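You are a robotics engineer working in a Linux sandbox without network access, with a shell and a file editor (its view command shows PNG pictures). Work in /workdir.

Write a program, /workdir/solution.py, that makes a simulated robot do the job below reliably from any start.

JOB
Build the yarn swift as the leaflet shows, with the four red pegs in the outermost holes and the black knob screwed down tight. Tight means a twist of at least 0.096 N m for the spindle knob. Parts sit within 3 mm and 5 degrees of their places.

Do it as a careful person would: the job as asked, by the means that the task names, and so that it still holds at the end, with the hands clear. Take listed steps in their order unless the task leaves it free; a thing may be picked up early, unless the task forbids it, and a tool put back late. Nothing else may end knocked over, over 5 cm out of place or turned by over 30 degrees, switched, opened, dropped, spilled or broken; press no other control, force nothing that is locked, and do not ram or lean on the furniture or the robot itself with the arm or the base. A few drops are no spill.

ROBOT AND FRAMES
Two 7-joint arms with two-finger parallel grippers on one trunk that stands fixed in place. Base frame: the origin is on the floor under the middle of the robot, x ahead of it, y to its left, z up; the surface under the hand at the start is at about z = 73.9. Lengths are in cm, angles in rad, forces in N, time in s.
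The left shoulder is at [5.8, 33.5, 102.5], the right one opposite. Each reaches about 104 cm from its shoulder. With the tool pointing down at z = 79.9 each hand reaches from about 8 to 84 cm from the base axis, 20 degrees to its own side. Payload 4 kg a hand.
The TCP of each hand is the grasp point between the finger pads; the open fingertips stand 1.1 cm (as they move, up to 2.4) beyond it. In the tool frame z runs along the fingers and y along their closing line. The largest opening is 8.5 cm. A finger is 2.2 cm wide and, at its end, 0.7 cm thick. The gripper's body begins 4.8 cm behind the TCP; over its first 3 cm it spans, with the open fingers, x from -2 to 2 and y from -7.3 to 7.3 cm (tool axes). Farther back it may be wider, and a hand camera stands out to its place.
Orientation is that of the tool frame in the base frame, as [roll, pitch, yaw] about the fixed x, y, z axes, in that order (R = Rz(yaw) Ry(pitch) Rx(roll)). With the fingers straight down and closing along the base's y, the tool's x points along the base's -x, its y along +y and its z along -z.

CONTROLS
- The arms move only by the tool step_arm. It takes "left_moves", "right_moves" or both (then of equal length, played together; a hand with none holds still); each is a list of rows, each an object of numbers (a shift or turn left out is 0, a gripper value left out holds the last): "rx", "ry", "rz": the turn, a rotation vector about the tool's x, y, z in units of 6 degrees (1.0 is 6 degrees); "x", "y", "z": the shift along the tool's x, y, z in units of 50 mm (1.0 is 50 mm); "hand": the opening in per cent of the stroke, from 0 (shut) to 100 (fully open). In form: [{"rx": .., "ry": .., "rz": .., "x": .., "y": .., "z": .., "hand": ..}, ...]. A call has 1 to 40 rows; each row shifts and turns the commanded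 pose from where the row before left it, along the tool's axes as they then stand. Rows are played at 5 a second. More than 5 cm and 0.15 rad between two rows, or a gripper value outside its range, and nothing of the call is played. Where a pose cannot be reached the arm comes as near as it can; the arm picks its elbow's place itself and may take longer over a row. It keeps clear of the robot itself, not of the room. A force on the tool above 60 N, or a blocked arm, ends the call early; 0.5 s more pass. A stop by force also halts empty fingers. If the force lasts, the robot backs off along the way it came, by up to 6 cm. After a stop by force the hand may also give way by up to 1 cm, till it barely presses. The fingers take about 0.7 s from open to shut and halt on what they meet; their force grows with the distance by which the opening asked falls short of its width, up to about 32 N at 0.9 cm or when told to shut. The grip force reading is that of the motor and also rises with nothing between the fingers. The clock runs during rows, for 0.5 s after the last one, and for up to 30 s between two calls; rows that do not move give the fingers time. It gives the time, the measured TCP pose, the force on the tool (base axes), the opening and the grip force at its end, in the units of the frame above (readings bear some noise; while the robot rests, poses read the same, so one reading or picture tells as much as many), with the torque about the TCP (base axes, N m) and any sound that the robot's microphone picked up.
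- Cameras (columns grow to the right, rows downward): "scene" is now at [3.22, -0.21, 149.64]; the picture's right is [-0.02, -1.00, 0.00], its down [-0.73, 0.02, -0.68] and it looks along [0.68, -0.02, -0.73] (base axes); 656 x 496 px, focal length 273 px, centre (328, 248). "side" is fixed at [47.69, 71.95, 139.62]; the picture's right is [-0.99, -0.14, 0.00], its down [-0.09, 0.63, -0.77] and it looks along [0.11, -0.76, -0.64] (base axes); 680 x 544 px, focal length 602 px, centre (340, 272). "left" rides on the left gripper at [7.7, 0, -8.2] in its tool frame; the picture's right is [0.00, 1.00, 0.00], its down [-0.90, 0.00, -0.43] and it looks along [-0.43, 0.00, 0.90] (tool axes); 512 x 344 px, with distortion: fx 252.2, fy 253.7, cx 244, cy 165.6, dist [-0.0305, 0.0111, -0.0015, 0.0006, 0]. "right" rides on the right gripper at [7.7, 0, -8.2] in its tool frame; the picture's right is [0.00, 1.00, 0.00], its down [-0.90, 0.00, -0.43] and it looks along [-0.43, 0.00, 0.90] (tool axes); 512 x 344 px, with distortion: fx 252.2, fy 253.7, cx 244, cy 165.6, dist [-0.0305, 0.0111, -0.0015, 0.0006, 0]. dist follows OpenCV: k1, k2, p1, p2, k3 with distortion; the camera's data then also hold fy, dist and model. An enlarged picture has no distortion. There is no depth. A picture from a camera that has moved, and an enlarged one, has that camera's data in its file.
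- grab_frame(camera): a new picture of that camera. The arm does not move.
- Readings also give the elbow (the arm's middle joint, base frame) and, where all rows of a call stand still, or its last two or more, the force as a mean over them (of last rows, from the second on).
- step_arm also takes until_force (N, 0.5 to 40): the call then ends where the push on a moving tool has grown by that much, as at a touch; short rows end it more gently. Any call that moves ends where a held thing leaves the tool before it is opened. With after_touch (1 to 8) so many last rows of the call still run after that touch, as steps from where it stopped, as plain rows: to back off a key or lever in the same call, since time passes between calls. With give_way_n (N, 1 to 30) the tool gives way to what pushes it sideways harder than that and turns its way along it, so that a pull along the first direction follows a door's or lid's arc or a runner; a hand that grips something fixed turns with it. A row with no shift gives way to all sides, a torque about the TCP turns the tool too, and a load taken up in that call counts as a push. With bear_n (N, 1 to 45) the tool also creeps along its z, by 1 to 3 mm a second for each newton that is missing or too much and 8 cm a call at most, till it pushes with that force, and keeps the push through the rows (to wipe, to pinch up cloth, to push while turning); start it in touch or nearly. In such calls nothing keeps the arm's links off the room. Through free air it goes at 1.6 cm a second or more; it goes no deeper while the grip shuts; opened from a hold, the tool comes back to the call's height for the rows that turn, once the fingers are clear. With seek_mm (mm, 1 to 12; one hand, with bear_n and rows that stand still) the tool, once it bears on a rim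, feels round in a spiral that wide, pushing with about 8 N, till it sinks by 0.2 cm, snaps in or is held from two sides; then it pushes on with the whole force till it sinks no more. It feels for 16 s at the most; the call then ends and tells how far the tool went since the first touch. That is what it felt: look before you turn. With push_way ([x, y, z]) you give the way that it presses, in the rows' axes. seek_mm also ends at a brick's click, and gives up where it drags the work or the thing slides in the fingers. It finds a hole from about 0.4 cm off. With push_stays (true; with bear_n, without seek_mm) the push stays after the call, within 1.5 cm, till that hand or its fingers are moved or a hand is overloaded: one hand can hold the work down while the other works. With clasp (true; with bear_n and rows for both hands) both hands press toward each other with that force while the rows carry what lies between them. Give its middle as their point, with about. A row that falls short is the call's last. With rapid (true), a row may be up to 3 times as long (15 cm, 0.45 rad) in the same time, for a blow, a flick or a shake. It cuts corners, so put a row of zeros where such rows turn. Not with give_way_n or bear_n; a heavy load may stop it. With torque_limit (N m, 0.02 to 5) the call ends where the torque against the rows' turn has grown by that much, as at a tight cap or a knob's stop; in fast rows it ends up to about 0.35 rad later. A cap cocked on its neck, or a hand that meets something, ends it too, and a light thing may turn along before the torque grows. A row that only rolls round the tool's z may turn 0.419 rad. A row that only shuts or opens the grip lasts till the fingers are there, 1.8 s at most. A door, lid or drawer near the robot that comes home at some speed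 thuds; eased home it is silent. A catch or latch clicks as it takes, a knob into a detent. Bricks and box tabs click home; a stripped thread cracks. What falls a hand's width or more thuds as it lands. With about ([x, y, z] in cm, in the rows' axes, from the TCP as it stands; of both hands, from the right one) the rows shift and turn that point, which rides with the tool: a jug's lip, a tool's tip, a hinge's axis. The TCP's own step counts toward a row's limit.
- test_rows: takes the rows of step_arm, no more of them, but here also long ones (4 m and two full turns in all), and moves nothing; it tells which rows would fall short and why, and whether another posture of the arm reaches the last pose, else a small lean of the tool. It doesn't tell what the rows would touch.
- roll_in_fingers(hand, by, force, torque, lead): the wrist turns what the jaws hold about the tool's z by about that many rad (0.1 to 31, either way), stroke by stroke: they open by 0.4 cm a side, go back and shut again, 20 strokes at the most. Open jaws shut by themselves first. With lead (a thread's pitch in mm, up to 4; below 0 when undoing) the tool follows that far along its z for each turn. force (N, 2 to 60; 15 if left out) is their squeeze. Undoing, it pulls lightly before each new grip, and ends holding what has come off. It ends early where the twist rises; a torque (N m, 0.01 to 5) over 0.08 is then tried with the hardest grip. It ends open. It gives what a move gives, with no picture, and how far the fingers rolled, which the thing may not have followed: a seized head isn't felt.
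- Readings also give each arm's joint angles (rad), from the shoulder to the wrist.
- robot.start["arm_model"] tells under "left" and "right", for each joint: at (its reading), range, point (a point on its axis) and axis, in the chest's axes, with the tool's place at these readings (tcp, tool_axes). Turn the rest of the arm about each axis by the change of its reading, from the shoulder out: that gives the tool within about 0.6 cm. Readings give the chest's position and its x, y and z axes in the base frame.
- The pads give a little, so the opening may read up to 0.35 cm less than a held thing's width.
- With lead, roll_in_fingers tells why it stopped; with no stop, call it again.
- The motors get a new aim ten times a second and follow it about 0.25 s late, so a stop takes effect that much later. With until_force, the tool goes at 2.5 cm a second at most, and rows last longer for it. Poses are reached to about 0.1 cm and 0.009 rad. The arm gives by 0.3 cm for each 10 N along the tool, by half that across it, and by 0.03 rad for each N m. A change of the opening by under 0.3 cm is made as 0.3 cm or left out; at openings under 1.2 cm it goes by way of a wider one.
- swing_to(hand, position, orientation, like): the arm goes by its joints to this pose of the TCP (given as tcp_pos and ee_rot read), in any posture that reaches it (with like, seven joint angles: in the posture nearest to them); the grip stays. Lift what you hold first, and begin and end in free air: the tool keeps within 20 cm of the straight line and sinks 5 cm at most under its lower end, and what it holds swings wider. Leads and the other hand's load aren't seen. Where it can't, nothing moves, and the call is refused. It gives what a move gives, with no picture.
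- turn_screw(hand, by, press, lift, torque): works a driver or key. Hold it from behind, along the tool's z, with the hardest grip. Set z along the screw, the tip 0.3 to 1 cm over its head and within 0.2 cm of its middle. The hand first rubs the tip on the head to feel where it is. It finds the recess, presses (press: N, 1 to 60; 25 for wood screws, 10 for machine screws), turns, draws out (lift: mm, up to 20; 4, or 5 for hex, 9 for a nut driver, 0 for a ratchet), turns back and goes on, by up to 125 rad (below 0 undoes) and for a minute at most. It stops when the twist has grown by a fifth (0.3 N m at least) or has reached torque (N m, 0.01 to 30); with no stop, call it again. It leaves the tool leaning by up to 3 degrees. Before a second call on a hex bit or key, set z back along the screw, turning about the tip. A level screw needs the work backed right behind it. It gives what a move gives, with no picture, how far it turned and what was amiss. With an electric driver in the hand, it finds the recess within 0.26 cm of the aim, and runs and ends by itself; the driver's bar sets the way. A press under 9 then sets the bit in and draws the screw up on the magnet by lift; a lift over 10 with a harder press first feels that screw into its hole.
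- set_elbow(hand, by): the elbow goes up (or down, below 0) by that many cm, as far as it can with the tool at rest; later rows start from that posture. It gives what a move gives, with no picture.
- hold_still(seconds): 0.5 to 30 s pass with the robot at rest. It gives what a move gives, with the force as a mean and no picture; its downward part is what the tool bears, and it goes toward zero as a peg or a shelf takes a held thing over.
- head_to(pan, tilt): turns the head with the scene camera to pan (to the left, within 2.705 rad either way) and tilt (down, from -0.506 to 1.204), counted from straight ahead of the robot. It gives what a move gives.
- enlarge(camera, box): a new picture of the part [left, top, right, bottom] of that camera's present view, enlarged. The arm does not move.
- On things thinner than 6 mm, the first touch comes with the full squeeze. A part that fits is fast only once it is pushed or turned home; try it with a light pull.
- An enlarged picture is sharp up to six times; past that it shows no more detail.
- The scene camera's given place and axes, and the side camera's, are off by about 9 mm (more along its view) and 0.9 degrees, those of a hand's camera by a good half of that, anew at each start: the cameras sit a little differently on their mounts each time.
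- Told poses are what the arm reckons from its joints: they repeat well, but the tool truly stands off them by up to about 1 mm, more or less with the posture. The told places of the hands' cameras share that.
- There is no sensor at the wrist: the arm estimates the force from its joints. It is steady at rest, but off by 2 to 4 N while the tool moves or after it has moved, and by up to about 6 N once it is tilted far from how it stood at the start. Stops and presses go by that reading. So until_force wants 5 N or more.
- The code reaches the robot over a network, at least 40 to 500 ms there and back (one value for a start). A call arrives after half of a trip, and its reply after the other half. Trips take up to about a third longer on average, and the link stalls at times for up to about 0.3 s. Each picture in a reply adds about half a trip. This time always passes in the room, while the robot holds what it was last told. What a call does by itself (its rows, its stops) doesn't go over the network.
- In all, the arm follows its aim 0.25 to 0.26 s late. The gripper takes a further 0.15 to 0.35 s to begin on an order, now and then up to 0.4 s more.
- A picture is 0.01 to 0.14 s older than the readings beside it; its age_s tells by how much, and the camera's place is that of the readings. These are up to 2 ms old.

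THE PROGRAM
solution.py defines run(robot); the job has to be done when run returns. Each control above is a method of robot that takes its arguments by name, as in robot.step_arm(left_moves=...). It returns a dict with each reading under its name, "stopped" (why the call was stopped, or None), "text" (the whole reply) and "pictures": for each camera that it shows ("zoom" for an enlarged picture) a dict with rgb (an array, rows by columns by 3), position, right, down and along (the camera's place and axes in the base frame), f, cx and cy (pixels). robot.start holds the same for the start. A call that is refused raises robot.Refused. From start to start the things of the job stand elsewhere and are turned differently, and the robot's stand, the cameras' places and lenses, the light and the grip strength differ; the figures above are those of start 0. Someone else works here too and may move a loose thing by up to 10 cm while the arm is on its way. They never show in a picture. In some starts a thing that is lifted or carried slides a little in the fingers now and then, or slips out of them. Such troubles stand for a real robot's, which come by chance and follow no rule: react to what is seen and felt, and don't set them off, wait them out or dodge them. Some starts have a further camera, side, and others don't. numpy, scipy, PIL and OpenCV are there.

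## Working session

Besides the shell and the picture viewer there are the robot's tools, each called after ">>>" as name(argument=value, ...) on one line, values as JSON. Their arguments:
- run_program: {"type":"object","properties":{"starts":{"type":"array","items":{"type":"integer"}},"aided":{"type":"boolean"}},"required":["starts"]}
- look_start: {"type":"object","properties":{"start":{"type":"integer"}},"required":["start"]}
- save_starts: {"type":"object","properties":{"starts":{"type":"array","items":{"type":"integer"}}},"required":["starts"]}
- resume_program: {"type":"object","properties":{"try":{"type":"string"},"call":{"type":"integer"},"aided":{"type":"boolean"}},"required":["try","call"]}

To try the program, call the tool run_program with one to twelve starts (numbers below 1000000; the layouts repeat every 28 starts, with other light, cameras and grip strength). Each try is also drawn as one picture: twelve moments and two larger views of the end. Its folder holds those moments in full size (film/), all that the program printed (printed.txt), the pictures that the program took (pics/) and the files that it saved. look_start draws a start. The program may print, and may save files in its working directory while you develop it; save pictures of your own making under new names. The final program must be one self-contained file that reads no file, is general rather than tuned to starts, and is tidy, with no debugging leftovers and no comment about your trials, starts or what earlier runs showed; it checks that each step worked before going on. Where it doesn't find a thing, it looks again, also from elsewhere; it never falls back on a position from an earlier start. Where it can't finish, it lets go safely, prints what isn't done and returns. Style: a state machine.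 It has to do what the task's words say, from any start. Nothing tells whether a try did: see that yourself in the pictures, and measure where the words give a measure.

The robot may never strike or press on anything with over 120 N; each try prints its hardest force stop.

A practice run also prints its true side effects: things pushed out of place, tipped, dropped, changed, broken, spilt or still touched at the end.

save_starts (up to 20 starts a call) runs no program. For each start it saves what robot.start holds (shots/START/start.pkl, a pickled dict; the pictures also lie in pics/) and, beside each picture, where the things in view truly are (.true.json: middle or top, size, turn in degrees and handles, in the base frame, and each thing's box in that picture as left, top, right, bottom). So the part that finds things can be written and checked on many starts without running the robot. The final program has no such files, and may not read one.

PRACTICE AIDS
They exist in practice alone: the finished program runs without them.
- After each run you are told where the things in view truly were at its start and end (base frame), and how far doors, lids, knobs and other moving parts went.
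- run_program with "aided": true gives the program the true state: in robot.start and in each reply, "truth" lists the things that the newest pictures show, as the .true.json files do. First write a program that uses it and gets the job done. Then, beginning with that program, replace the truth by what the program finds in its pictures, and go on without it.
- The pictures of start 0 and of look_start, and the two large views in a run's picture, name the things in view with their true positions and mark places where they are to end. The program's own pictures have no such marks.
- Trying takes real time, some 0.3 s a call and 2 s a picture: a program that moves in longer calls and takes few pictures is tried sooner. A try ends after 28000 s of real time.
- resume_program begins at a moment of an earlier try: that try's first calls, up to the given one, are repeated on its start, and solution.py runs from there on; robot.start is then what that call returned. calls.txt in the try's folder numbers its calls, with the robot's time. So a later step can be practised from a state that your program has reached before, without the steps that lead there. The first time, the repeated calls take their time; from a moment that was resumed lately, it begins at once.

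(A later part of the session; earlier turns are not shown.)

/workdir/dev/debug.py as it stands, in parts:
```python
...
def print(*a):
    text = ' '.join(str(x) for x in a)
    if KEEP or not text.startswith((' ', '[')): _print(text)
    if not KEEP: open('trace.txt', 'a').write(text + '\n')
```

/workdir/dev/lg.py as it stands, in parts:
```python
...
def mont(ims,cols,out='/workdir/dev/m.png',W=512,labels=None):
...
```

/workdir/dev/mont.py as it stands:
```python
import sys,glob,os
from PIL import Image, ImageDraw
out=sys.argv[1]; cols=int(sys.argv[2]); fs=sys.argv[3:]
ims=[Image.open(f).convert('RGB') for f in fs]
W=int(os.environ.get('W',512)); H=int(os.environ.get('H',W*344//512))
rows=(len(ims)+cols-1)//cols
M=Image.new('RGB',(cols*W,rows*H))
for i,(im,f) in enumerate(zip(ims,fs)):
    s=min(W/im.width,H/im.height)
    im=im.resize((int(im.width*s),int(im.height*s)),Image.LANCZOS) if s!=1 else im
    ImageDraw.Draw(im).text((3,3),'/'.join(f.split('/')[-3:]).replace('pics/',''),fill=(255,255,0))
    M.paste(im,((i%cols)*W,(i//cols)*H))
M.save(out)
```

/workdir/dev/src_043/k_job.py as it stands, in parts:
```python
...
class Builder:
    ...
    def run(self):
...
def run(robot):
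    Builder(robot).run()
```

View /workdir/dev/m.png

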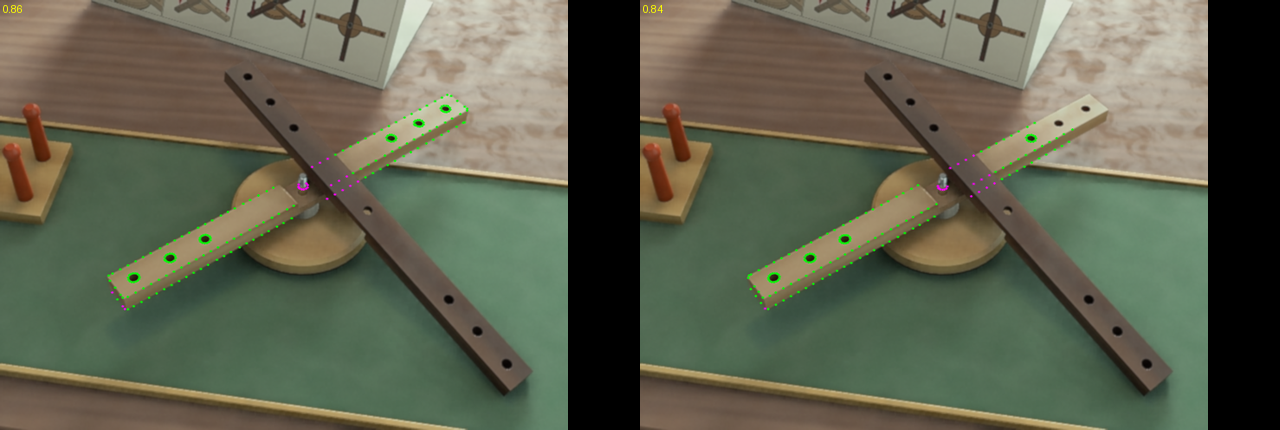

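```bash
cd /workdir; cat runs/043_start242/pics/450_zoom.json; cat > dev/cp.py <<'E'
"""cp.py RUN calls...: montage of a clean run's pictures by call number"""
import sys,glob,os,re,subprocess
d='/workdir/runs/'+sys.argv[1]
calls=[int(l.split()[0]) for l in open(d+'/calls.txt') if 'enlarge' in l]
pics=sorted(glob.glob(d+'/pics/*_zoom.png'),key=lambda f:int(os.path.basename(f).split('_')[0]))
print(len(calls),len(pics))
m=dict(zip(calls,pics))
subprocess.run(['python3','/workdir/dev/mont.py','/workdir/dev/m.png',os.environ.get('C','4')]+[m[int(a)] for a in sys.argv[2:]])
E
W=400 H=300 python3 dev/cp.py 043_start242 400 401 402 405 408 417 429 438 444 447 450 457 540 543 550 449
```

```text
{"position": [74.13, -17.76, 95.58], "right": [-0.9849, 0.1732, 0.0017], "down": [0.1113, 0.6251, 0.7726], "along": [0.1327, 0.7611, -0.6349], "f": 1357.9, "cx": 256.1, "cy": -437.4, "age_s": 0.1}636 636
```

View /workdir/dev/m.png

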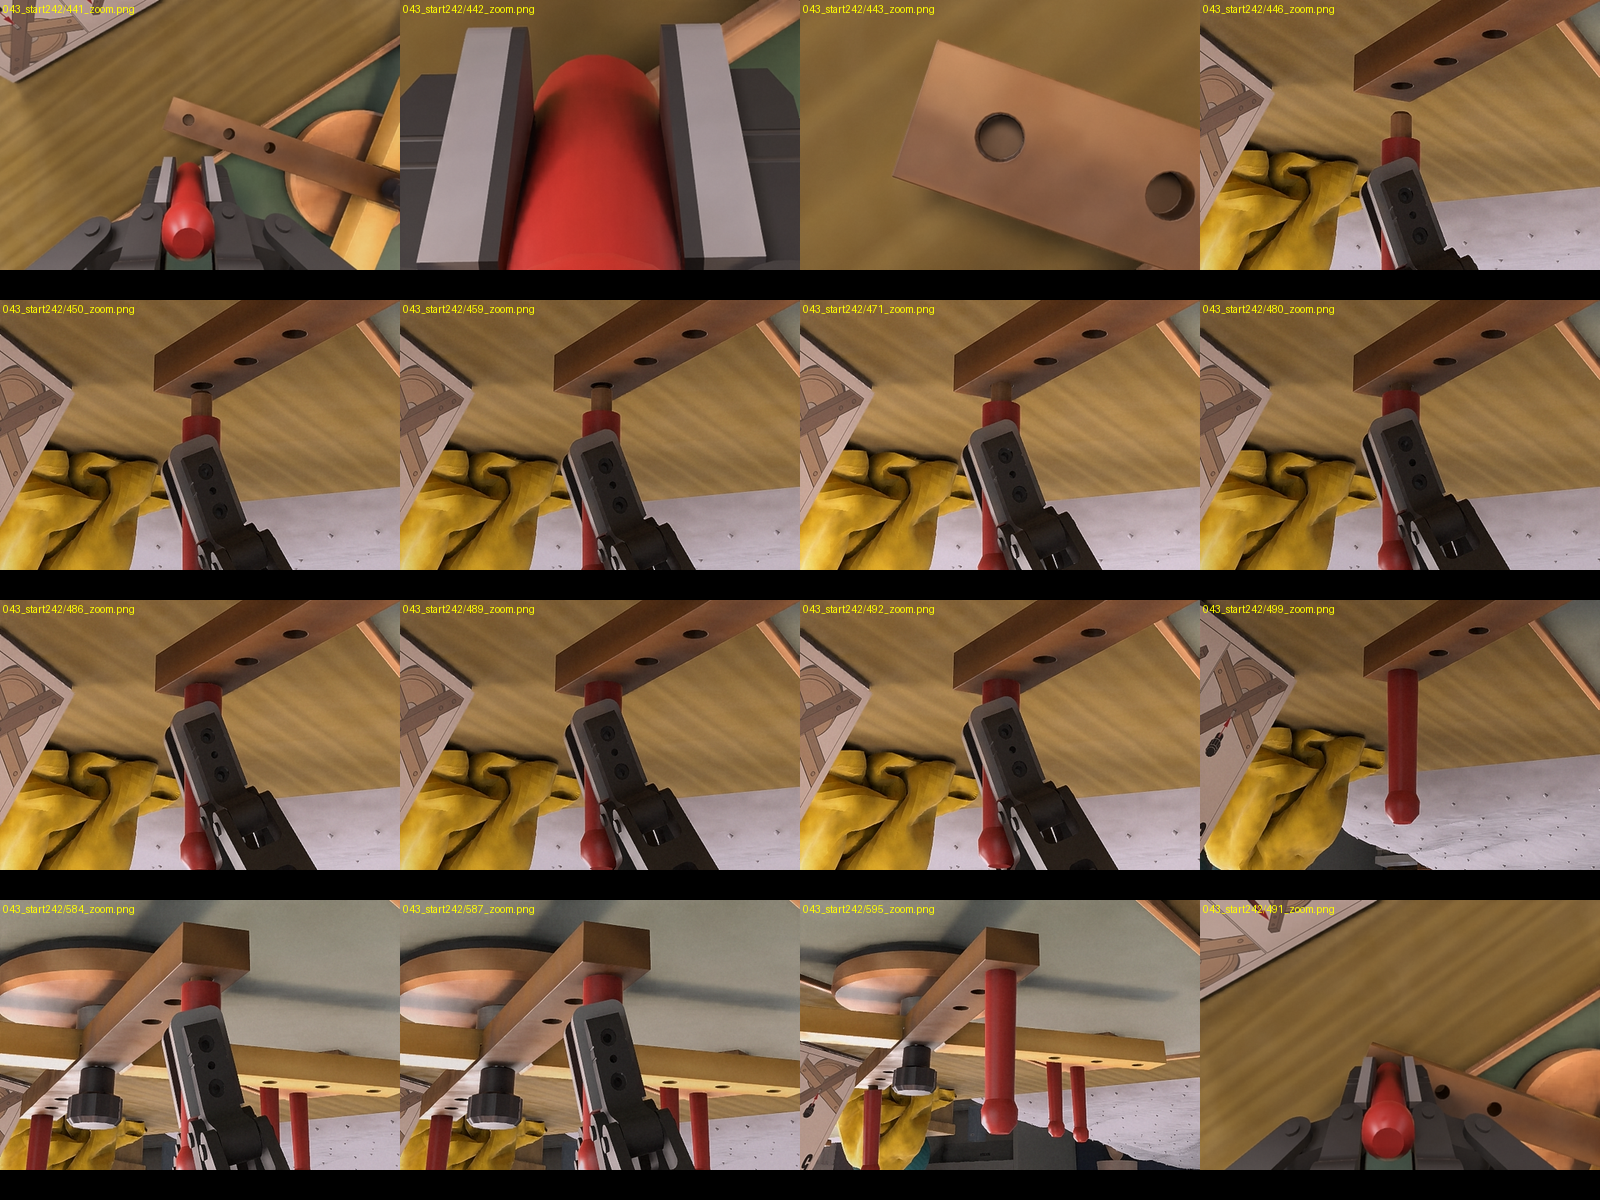

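```bash
cd /workdir; grep -n "SEATS = " -A8 src/h_scene.py; r=runs/043_start242; awk '$1>=560 && $1<=900' $r/calls.txt | awk '{printf "%s:%s:%s ", $1,$2,substr($4,1,1)} NR%14==0{print ""}'
```

```text
23:SEATS = {  # in the leaflet's order
24-    "collar": on_spindle(FOOT_HEIGHT),
25-    "pale": on_spindle(FOOT_HEIGHT + COLLAR_HEIGHT),
26-    "dark": on_spindle(FOOT_HEIGHT + COLLAR_HEIGHT, BAR_HEIGHT / 2),
27-    "knob": on_spindle(SPINDLE_TOP - 0.5),
28-    "peg 1": in_hole("dark", -1), "peg 2": in_hole("dark", 1),
29-    "peg 3": in_hole("pale", -1), "peg 4": in_hole("pale", 1),
30-}
31-THREAD_PITCH, THREAD_LENGTH = 0.125, 0.78
560:831.9:e 561:832.2:e 562:832.5:e 563:832.9:t 564:837.5:s 565:839.0:s 566:839.1:e 567:839.3:e 568:839.8:e 569:842.0:h 570:843.5:s 571:843.6:t 572:848.3:s 573:848.4:e 
574:849.2:e 575:849.6:e 576:850.0:e 577:850.3:e 578:850.8:t 579:851.0:t 580:852.3:s 581:856.5:s 582:858.0:s 583:858.1:e 584:858.3:e 585:858.9:e 586:859.6:e 587:860.4:e 
588:862.6:h 589:864.1:s 590:864.2:t 591:868.5:s 592:868.6:e 593:869.4:e 594:869.8:e 595:870.2:e 596:870.5:e 597:870.8:e 598:871.2:e 599:871.8:e 600:873.2:e 601:873.9:t 
602:877.6:s 603:877.7:e 604:878.1:e 605:879.2:e 606:879.7:e 607:880.2:t 608:882.6:s 609:882.7:e 610:883.1:e 611:885.0:s 612:885.1:t 613:888.2:s 614:888.3:t 615:893.4:s 
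616:893.5:e 617:893.9:e 618:895.1:e 619:895.9:e 620:896.5:t 621:899.0:s 622:899.1:e 623:899.6:e 624:900.0:e 625:901.7:e 626:903.6:s 627:903.7:t 628:908.0:s 629:910.1:h 
630:910.2:e 631:911.0:e 632:911.4:e 633:911.8:e 634:912.1:e 635:912.5:e 636:912.8:e 637:913.3:e 638:914.8:e 639:915.4:e 640:916.9:t 641:917.1:t 642:920.6:s 643:920.7:e 
644:920.9:e 645:921.4:t 646:922.8:s 647:924.3:s 648:924.4:e 649:924.6:e 650:929.7:s 651:930.9:s 652:934.4:s 653:934.5:e 654:934.7:e 655:935.1:t 656:937.5:s 657:940.6:s 
658:940.7:t 659:945.4:s 660:946.8:s 661:947.0:e 662:947.2:e 663:949.6:h 664:951.1:s 665:951.2:t 666:955.8:s 667:956.0:t 668:958.0:s 669:961.6:s 670:961.7:e 671:962.0:e 
672:962.3:t 673:964.3:s 674:966.8:s 675:968.6:s 676:968.8:e 677:969.0:e 678:970.9:s 679:971.0:t 680:974.9:s 681:975.0:e 682:975.8:e 683:976.7:e 684:977.1:e 685:977.5:e 
686:977.8:e 687:978.1:e 688:978.5:e 689:978.8:t 690:982.9:s 691:983.0:e 692:983.2:e 693:983.6:e 694:985.9:h 695:987.8:s 696:987.9:t 697:991.7:s 698:991.9:e 699:992.7:e 
700:993.1:e 701:993.5:e 702:993.8:e 703:994.1:e 704:994.5:e 705:995.0:e 706:996.0:t 707:999.6:s 708:999.8:e 709:1000.2:t 710:1002.6:s 711:1002.8:e 712:1004.5:s 713:1004.7:t 
714:1007.5:s 715:1007.6:t 716:1012.5:s 717:1012.6:e 718:1013.1:t 719:1015.5:s 720:1015.6:e 721:1016.1:e 722:1016.5:e 723:1017.2:e 724:1019.3:s 725:1019.5:t 726:1023.5:s 727:1025.7:h 
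728:1025.8:e 729:1026.6:e 730:1027.0:e 731:1027.4:e 732:1027.8:e 733:1028.2:e 734:1028.5:e 735:1029.1:t 736:1032.7:s 737:1032.9:e 738:1033.3:t 739:1035.7:s 740:1035.9:e 741:1036.3:e 
742:1038.3:s 743:1038.4:t 744:1041.3:s 745:1041.4:t 746:1046.3:s 747:1046.5:e 748:1046.9:t 749:1049.4:s 750:1049.5:e 751:1050.0:e 752:1050.4:e 753:1051.0:e 754:1052.8:s 755:1052.9:t 
756:1056.9:s 757:1059.1:h 758:1059.2:e 759:1060.1:e 760:1060.5:e 761:1060.9:e 762:1061.2:e 763:1061.6:e 764:1062.0:e 765:1062.5:t 766:1066.2:s 767:1066.3:e 768:1066.7:e 769:1067.3:t 
770:1069.7:s 771:1069.9:e 772:1070.3:e 773:1072.4:s 774:1072.5:t 775:1075.5:s 776:1075.7:t 777:1080.8:s 778:1080.9:e 779:1081.3:t 780:1083.8:s 781:1083.9:e 782:1084.3:e 783:1084.7:e 
784:1085.3:e 785:1087.1:s 786:1087.2:t 787:1091.5:s 788:1093.6:h 789:1093.7:e 790:1094.5:e 791:1094.9:e 792:1095.3:e 793:1095.7:e 794:1096.0:e 795:1096.4:e 796:1096.9:t 797:1101.1:s 
798:1101.2:e 799:1101.6:e 800:1102.1:t 801:1104.8:s 802:1104.9:e 803:1105.3:e 804:1107.0:s 805:1107.2:t 806:1111.0:s 807:1113.2:h 808:1113.3:e 809:1114.1:e 810:1114.5:e 811:1114.9:e 
812:1115.2:e 813:1115.6:e 814:1116.0:e 815:1116.5:t 816:1121.4:s 817:1121.5:e 818:1121.9:e 819:1122.5:t 820:1125.1:s 821:1125.3:e 822:1125.7:e 823:1126.2:e 824:1128.1:s 825:1128.3:t 
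826:1132.5:s 827:1134.7:h 828:1134.8:e 829:1135.6:e 830:1136.0:e 831:1136.4:e 832:1136.7:e 833:1137.1:e 834:1137.4:e 835:1138.0:t 836:1141.6:s 837:1141.7:e 838:1142.2:t 839:1144.6:s 
840:1144.7:e 841:1146.5:s 842:1146.6:t 843:1149.2:s 844:1149.4:t 845:1154.2:s 846:1154.3:e 847:1154.8:t 848:1157.2:s 849:1157.3:e 850:1157.8:e 851:1158.3:e 852:1159.0:e 853:1160.6:s 
854:1160.8:t 855:1164.8:s 856:1167.0:h 857:1167.1:e 858:1167.9:e 859:1168.3:e 860:1168.7:e 861:1169.0:e 862:1169.4:e 863:1169.8:e 864:1170.3:t 865:1173.9:s 866:1174.1:e 867:1174.5:t 
868:1176.9:s 869:1177.1:e 870:1178.8:s 871:1178.9:t 872:1182.1:s 873:1182.3:t 874:1187.2:s 875:1187.3:e 876:1187.8:t 877:1190.2:s 878:1190.3:e 879:1190.7:e 880:1191.1:e 881:1193.0:s 
882:1193.1:t 883:1197.1:s 884:1199.3:h 885:1199.4:e 886:1200.2:e 887:1200.6:e 888:1201.0:e 889:1201.3:e 890:1201.7:e 891:1202.0:e 892:1202.6:t 893:1206.2:s 894:1206.4:e 895:1206.8:e 
896:1207.4:t 897:1209.8:s 898:1210.0:e 899:1210.4:e 900:1212.4:s 
```

```bash
cd /workdir; W=400 H=290 python3 dev/cp.py 043_start242 495 501 519 531 537 540 543 548 549 550 557 566 567 583 584 602
```

```text
636 636Traceback (most recent call last):
  File "/workdir/dev/cp.py", line 8, in <module>
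    subprocess.run(['python3','/workdir/dev/mont.py','/workdir/dev/m.png',os.environ.get('C','4')]+[m[int(a)] for a in sys.argv[2:]])
                                                                                                    ~^^^^^^^^
KeyError: 602
```

View /workdir/dev/m.png

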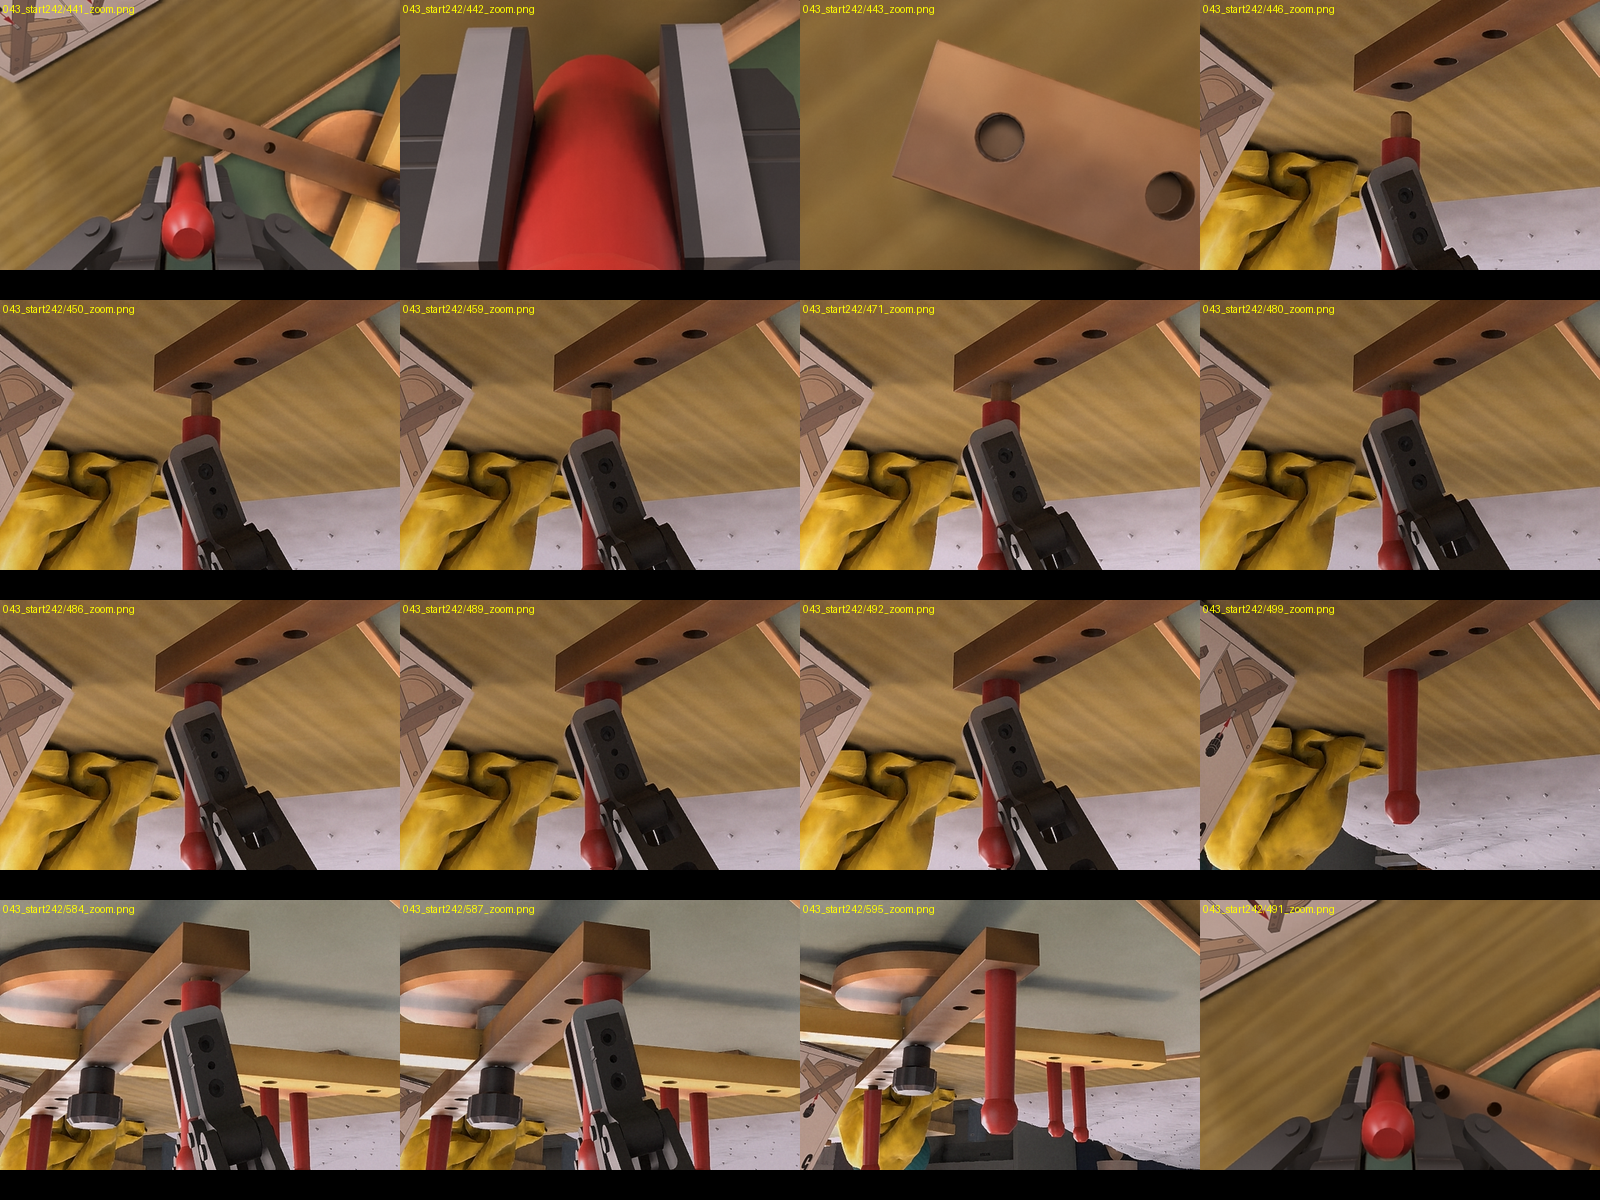

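```bash
cd /workdir; W=400 H=290 python3 dev/cp.py 043_start242 464 548 549 550 557 558 559 560 561 562 566 567 568 573 583 584 592 630 661 662
```

```text
636 636
```

View /workdir/dev/m.png

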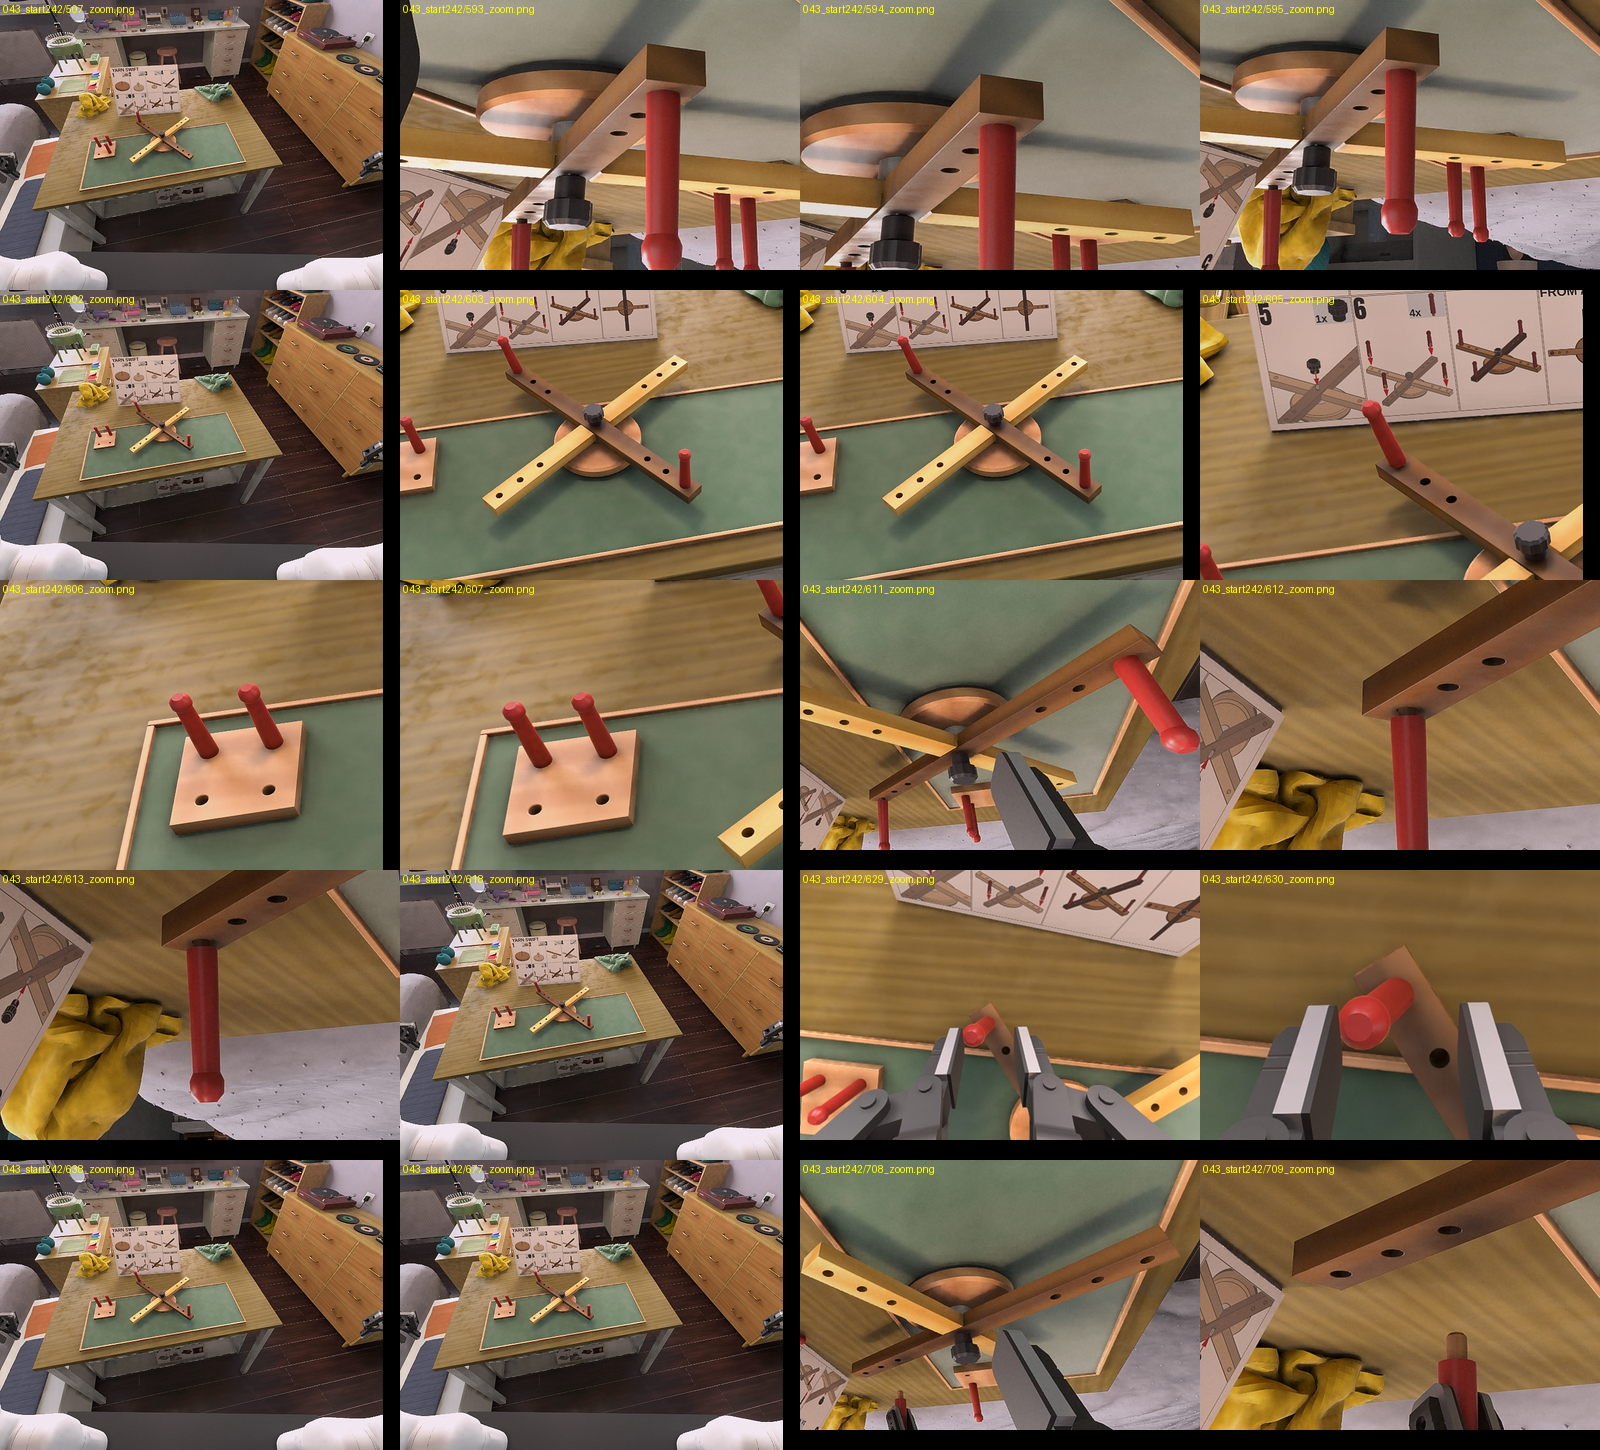

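```bash
cd /workdir; cat > dev/_u.py <<'E'
import sys,glob,os
from PIL import Image, ImageDraw
d='/workdir/runs/043_start242'
calls=[int(l.split()[0]) for l in open(d+'/calls.txt') if 'enlarge' in l]
pics=sorted(glob.glob(d+'/pics/*_zoom.png'),key=lambda f:int(os.path.basename(f).split('_')[0]))
m=dict(zip(calls,pics))
cs=list(range(501,544,3))
M=Image.new('RGB',(1600,1200))
for i,c in enumerate(cs):
    im=Image.open(m[c]).convert('RGB'); w,h=im.size
    im=im.crop((0,int(h*.62),int(w*.2),h)).resize((320,400),Image.LANCZOS)
    ImageDraw.Draw(im).text((3,3),str(c),fill=(255,255,0))
    M.paste(im,(i%5*320,i//5*400))
M.save('/workdir/dev/m.png')
E
python3 dev/_u.py; cp dev/m.png dev/m0.png; W=400 H=290 python3 dev/cp.py 043_start242 631 632 633 634 635 636 637 638 639 643 644 648 653 654 661 670
```

```text
636 636
```

View /workdir/dev/m0.png

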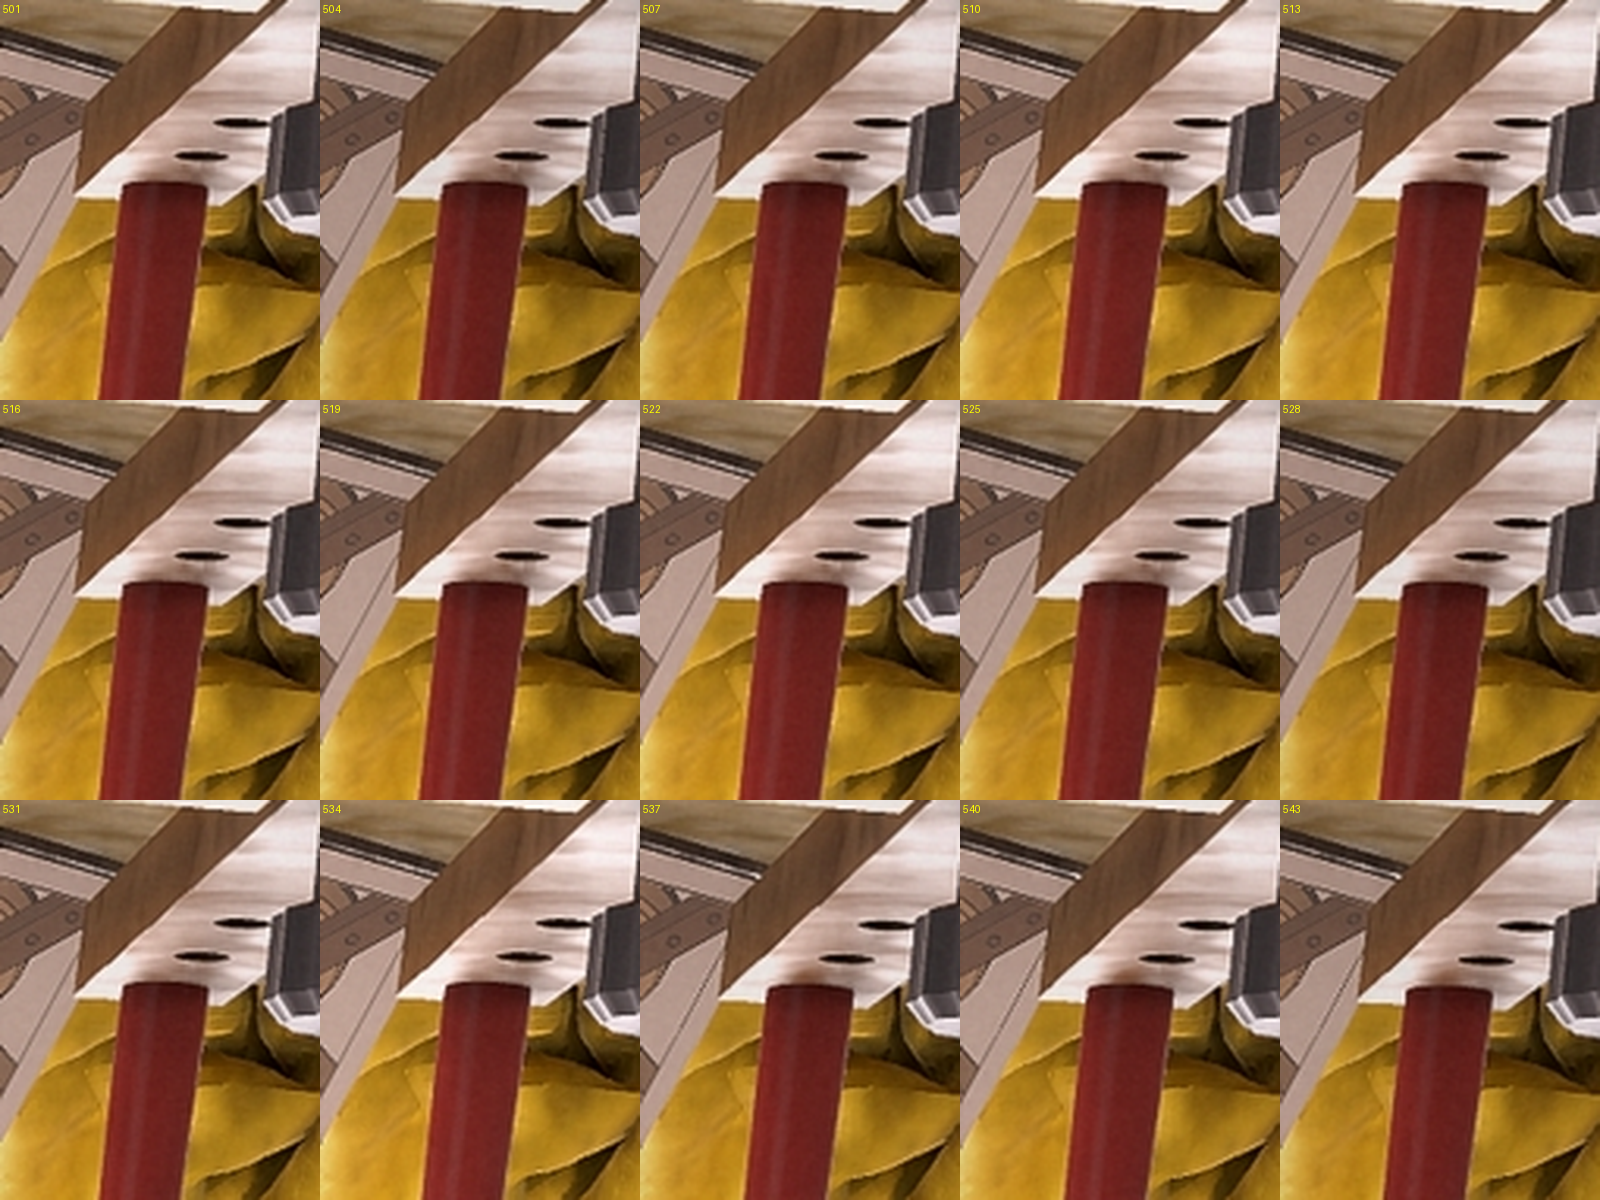

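View /workdir/dev/m.png

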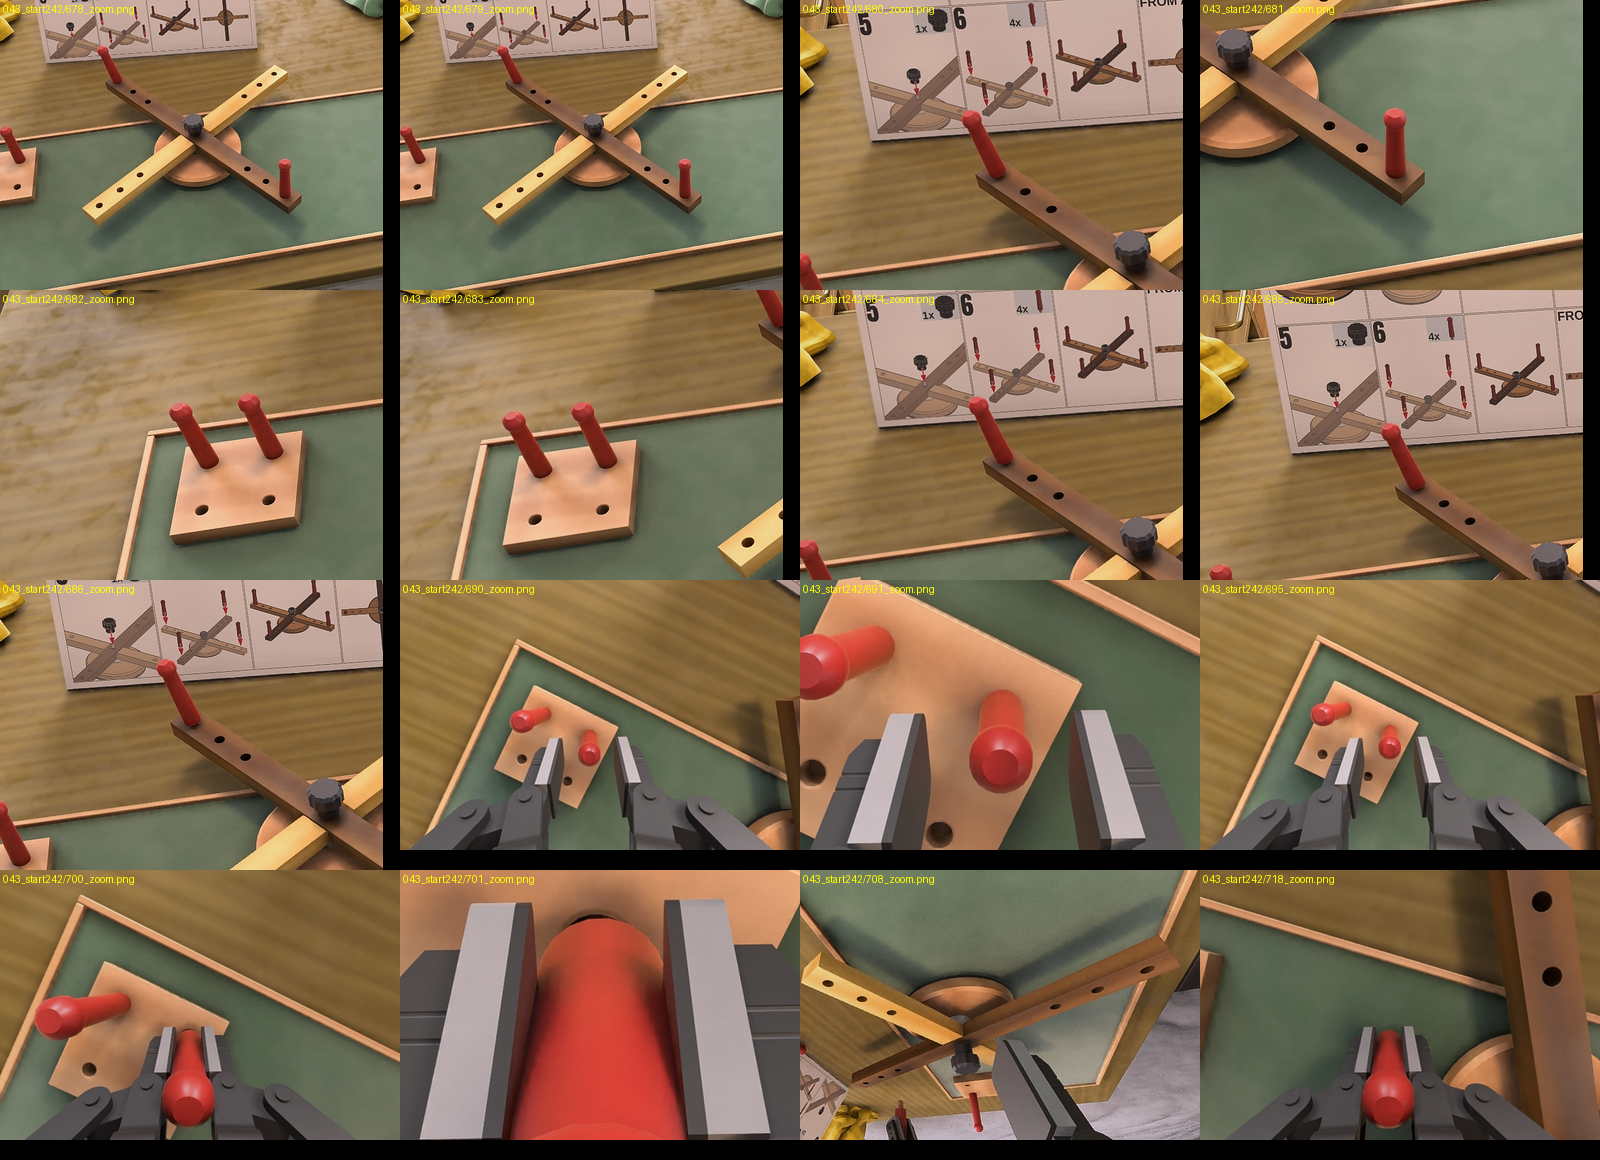

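```bash
cd /workdir; for n in 229 236; do r=runs/043_start$n; echo; echo == $n; grep -E "roll_in|hold_still" $r/calls.txt; a=$(grep roll_in $r/calls.txt | tail -1 | cut -d' ' -f1); awk -v a=$a '$1>=a+60 && $1<=a+260' $r/calls.txt | awk '{printf "%s:%s ", $1,substr($4,1,1)} NR%30==0{print ""}'; done; diff dev/src_036/j_watch.py src/j_watch.py; diff <(grep -A18 "def sink_peg" dev/src_036/k_job.py) <(grep -A18 "def sink_peg" src/k_job.py)
```

```text
== 229
394 475.1 s roll_in_fingers
395 536.7 s roll_in_fingers
396 579.2 s roll_in_fingers
652 812.8 s hold_still
456:e 457:e 458:s 459:e 460:e 461:s 462:e 463:e 464:s 465:e 466:e 467:s 468:e 469:e 470:s 471:e 472:e 473:s 474:e 475:e 476:s 477:e 478:e 479:s 480:e 481:e 482:s 483:e 484:e 485:s 
486:e 487:e 488:s 489:e 490:e 491:s 492:s 493:s 494:t 495:e 496:e 497:e 498:s 499:t 500:s 501:s 502:t 503:s 504:e 505:e 506:e 507:e 508:e 509:e 510:t 511:t 512:s 513:s 514:e 515:e 
516:s 517:s 518:s 519:e 520:e 521:t 522:s 523:s 524:s 525:s 526:t 527:s 528:s 529:e 530:e 531:e 532:e 533:e 534:s 535:e 536:e 537:s 538:e 539:e 540:s 541:e 542:e 543:s 544:e 545:e 
546:s 547:e 548:e 549:s 550:e 551:e 552:s 553:e 554:e 555:s 556:e 557:e 558:s 559:e 560:e 561:s 562:e 563:e 564:s 565:e 566:e 567:s 568:e 569:e 570:t 571:s 572:s 573:t 574:s 575:s 
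576:s 577:e 578:e 579:e 580:e 581:e 582:s 583:e 584:e 585:s 586:e 587:e 588:s 589:e 590:e 591:s 592:e 593:e 594:s 595:e 596:e 597:s 598:e 599:e 600:s 601:e 602:e 603:s 604:e 605:e 
606:s 607:e 608:e 609:s 610:e 611:e 612:s 613:e 614:e 615:s 616:e 617:e 618:s 619:e 620:e 621:s 622:e 623:e 624:s 625:e 626:e 627:s 628:s 629:s 630:t 631:e 632:e 633:e 634:s 635:t 
636:s 637:s 638:t 639:s 640:e 641:e 642:e 643:e 644:e 645:e 646:t 647:s 648:s 649:e 650:e 651:e 652:h 653:s 654:t 655:s 656:e 
== 236
386 548.7 s roll_in_fingers
387 614.0 s roll_in_fingers
388 655.6 s roll_in_fingers
606 886.1 s hold_still
626 912.2 s hold_still
1074 1339.3 s hold_still
1076 1341.9 s hold_still
448:s 449:e 450:e 451:s 452:e 453:e 454:s 455:e 456:e 457:s 458:e 459:e 460:s 461:e 462:e 463:s 464:e 465:e 466:s 467:e 468:e 469:s 470:e 471:e 472:s 473:e 474:e 475:s 476:e 477:e 
478:s 479:e 480:e 481:s 482:e 483:e 484:s 485:s 486:s 487:t 488:e 489:e 490:e 491:s 492:t 493:s 494:s 495:t 496:s 497:e 498:e 499:e 500:e 501:e 502:e 503:t 504:t 505:s 506:s 507:e 
508:e 509:s 510:s 511:s 512:e 513:e 514:t 515:s 516:s 517:s 518:t 519:s 520:e 521:e 522:e 523:e 524:e 525:s 526:e 527:e 528:s 529:e 530:e 531:s 532:e 533:e 534:s 535:e 536:e 537:s 
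538:e 539:e 540:s 541:e 542:e 543:s 544:e 545:e 546:s 547:e 548:e 549:s 550:e 551:e 552:s 553:e 554:e 555:s 556:e 557:e 558:s 559:e 560:e 561:s 562:e 563:e 564:s 565:e 566:e 567:s 
568:e 569:e 570:s 571:e 572:e 573:s 574:e 575:e 576:s 577:e 578:e 579:s 580:e 581:e 582:s 583:e 584:e 585:s 586:e 587:e 588:s 589:e 590:e 591:s 592:e 593:e 594:s 595:e 596:e 597:s 
598:e 599:e 600:s 601:s 602:s 603:t 604:e 605:e 606:h 607:s 608:t 609:s 610:s 611:t 612:s 613:e 614:e 615:e 616:e 617:e 618:e 619:t 620:s 621:s 622:s 623:e 624:e 625:e 626:h 627:s 
628:t 629:s 630:e 631:e 632:e 633:e 634:e 635:e 636:t 637:s 638:s 639:e 640:e 641:e 642:s 643:t 644:s 645:e 646:e 647:e 648:e 
```

```bash
cd /workdir; W=400 H=290 python3 dev/cp.py 043_start229 497 536 551 557 560 563 566 569 578 584 608 620 626 633 641 651; cp dev/m.png dev/m0.png;  W=400 H=290 python3 dev/cp.py 043_start236 490 527 542 551 560 569 575 581 587 593 596 599 604 614 625 631
```

```text
525 525
626 626
```

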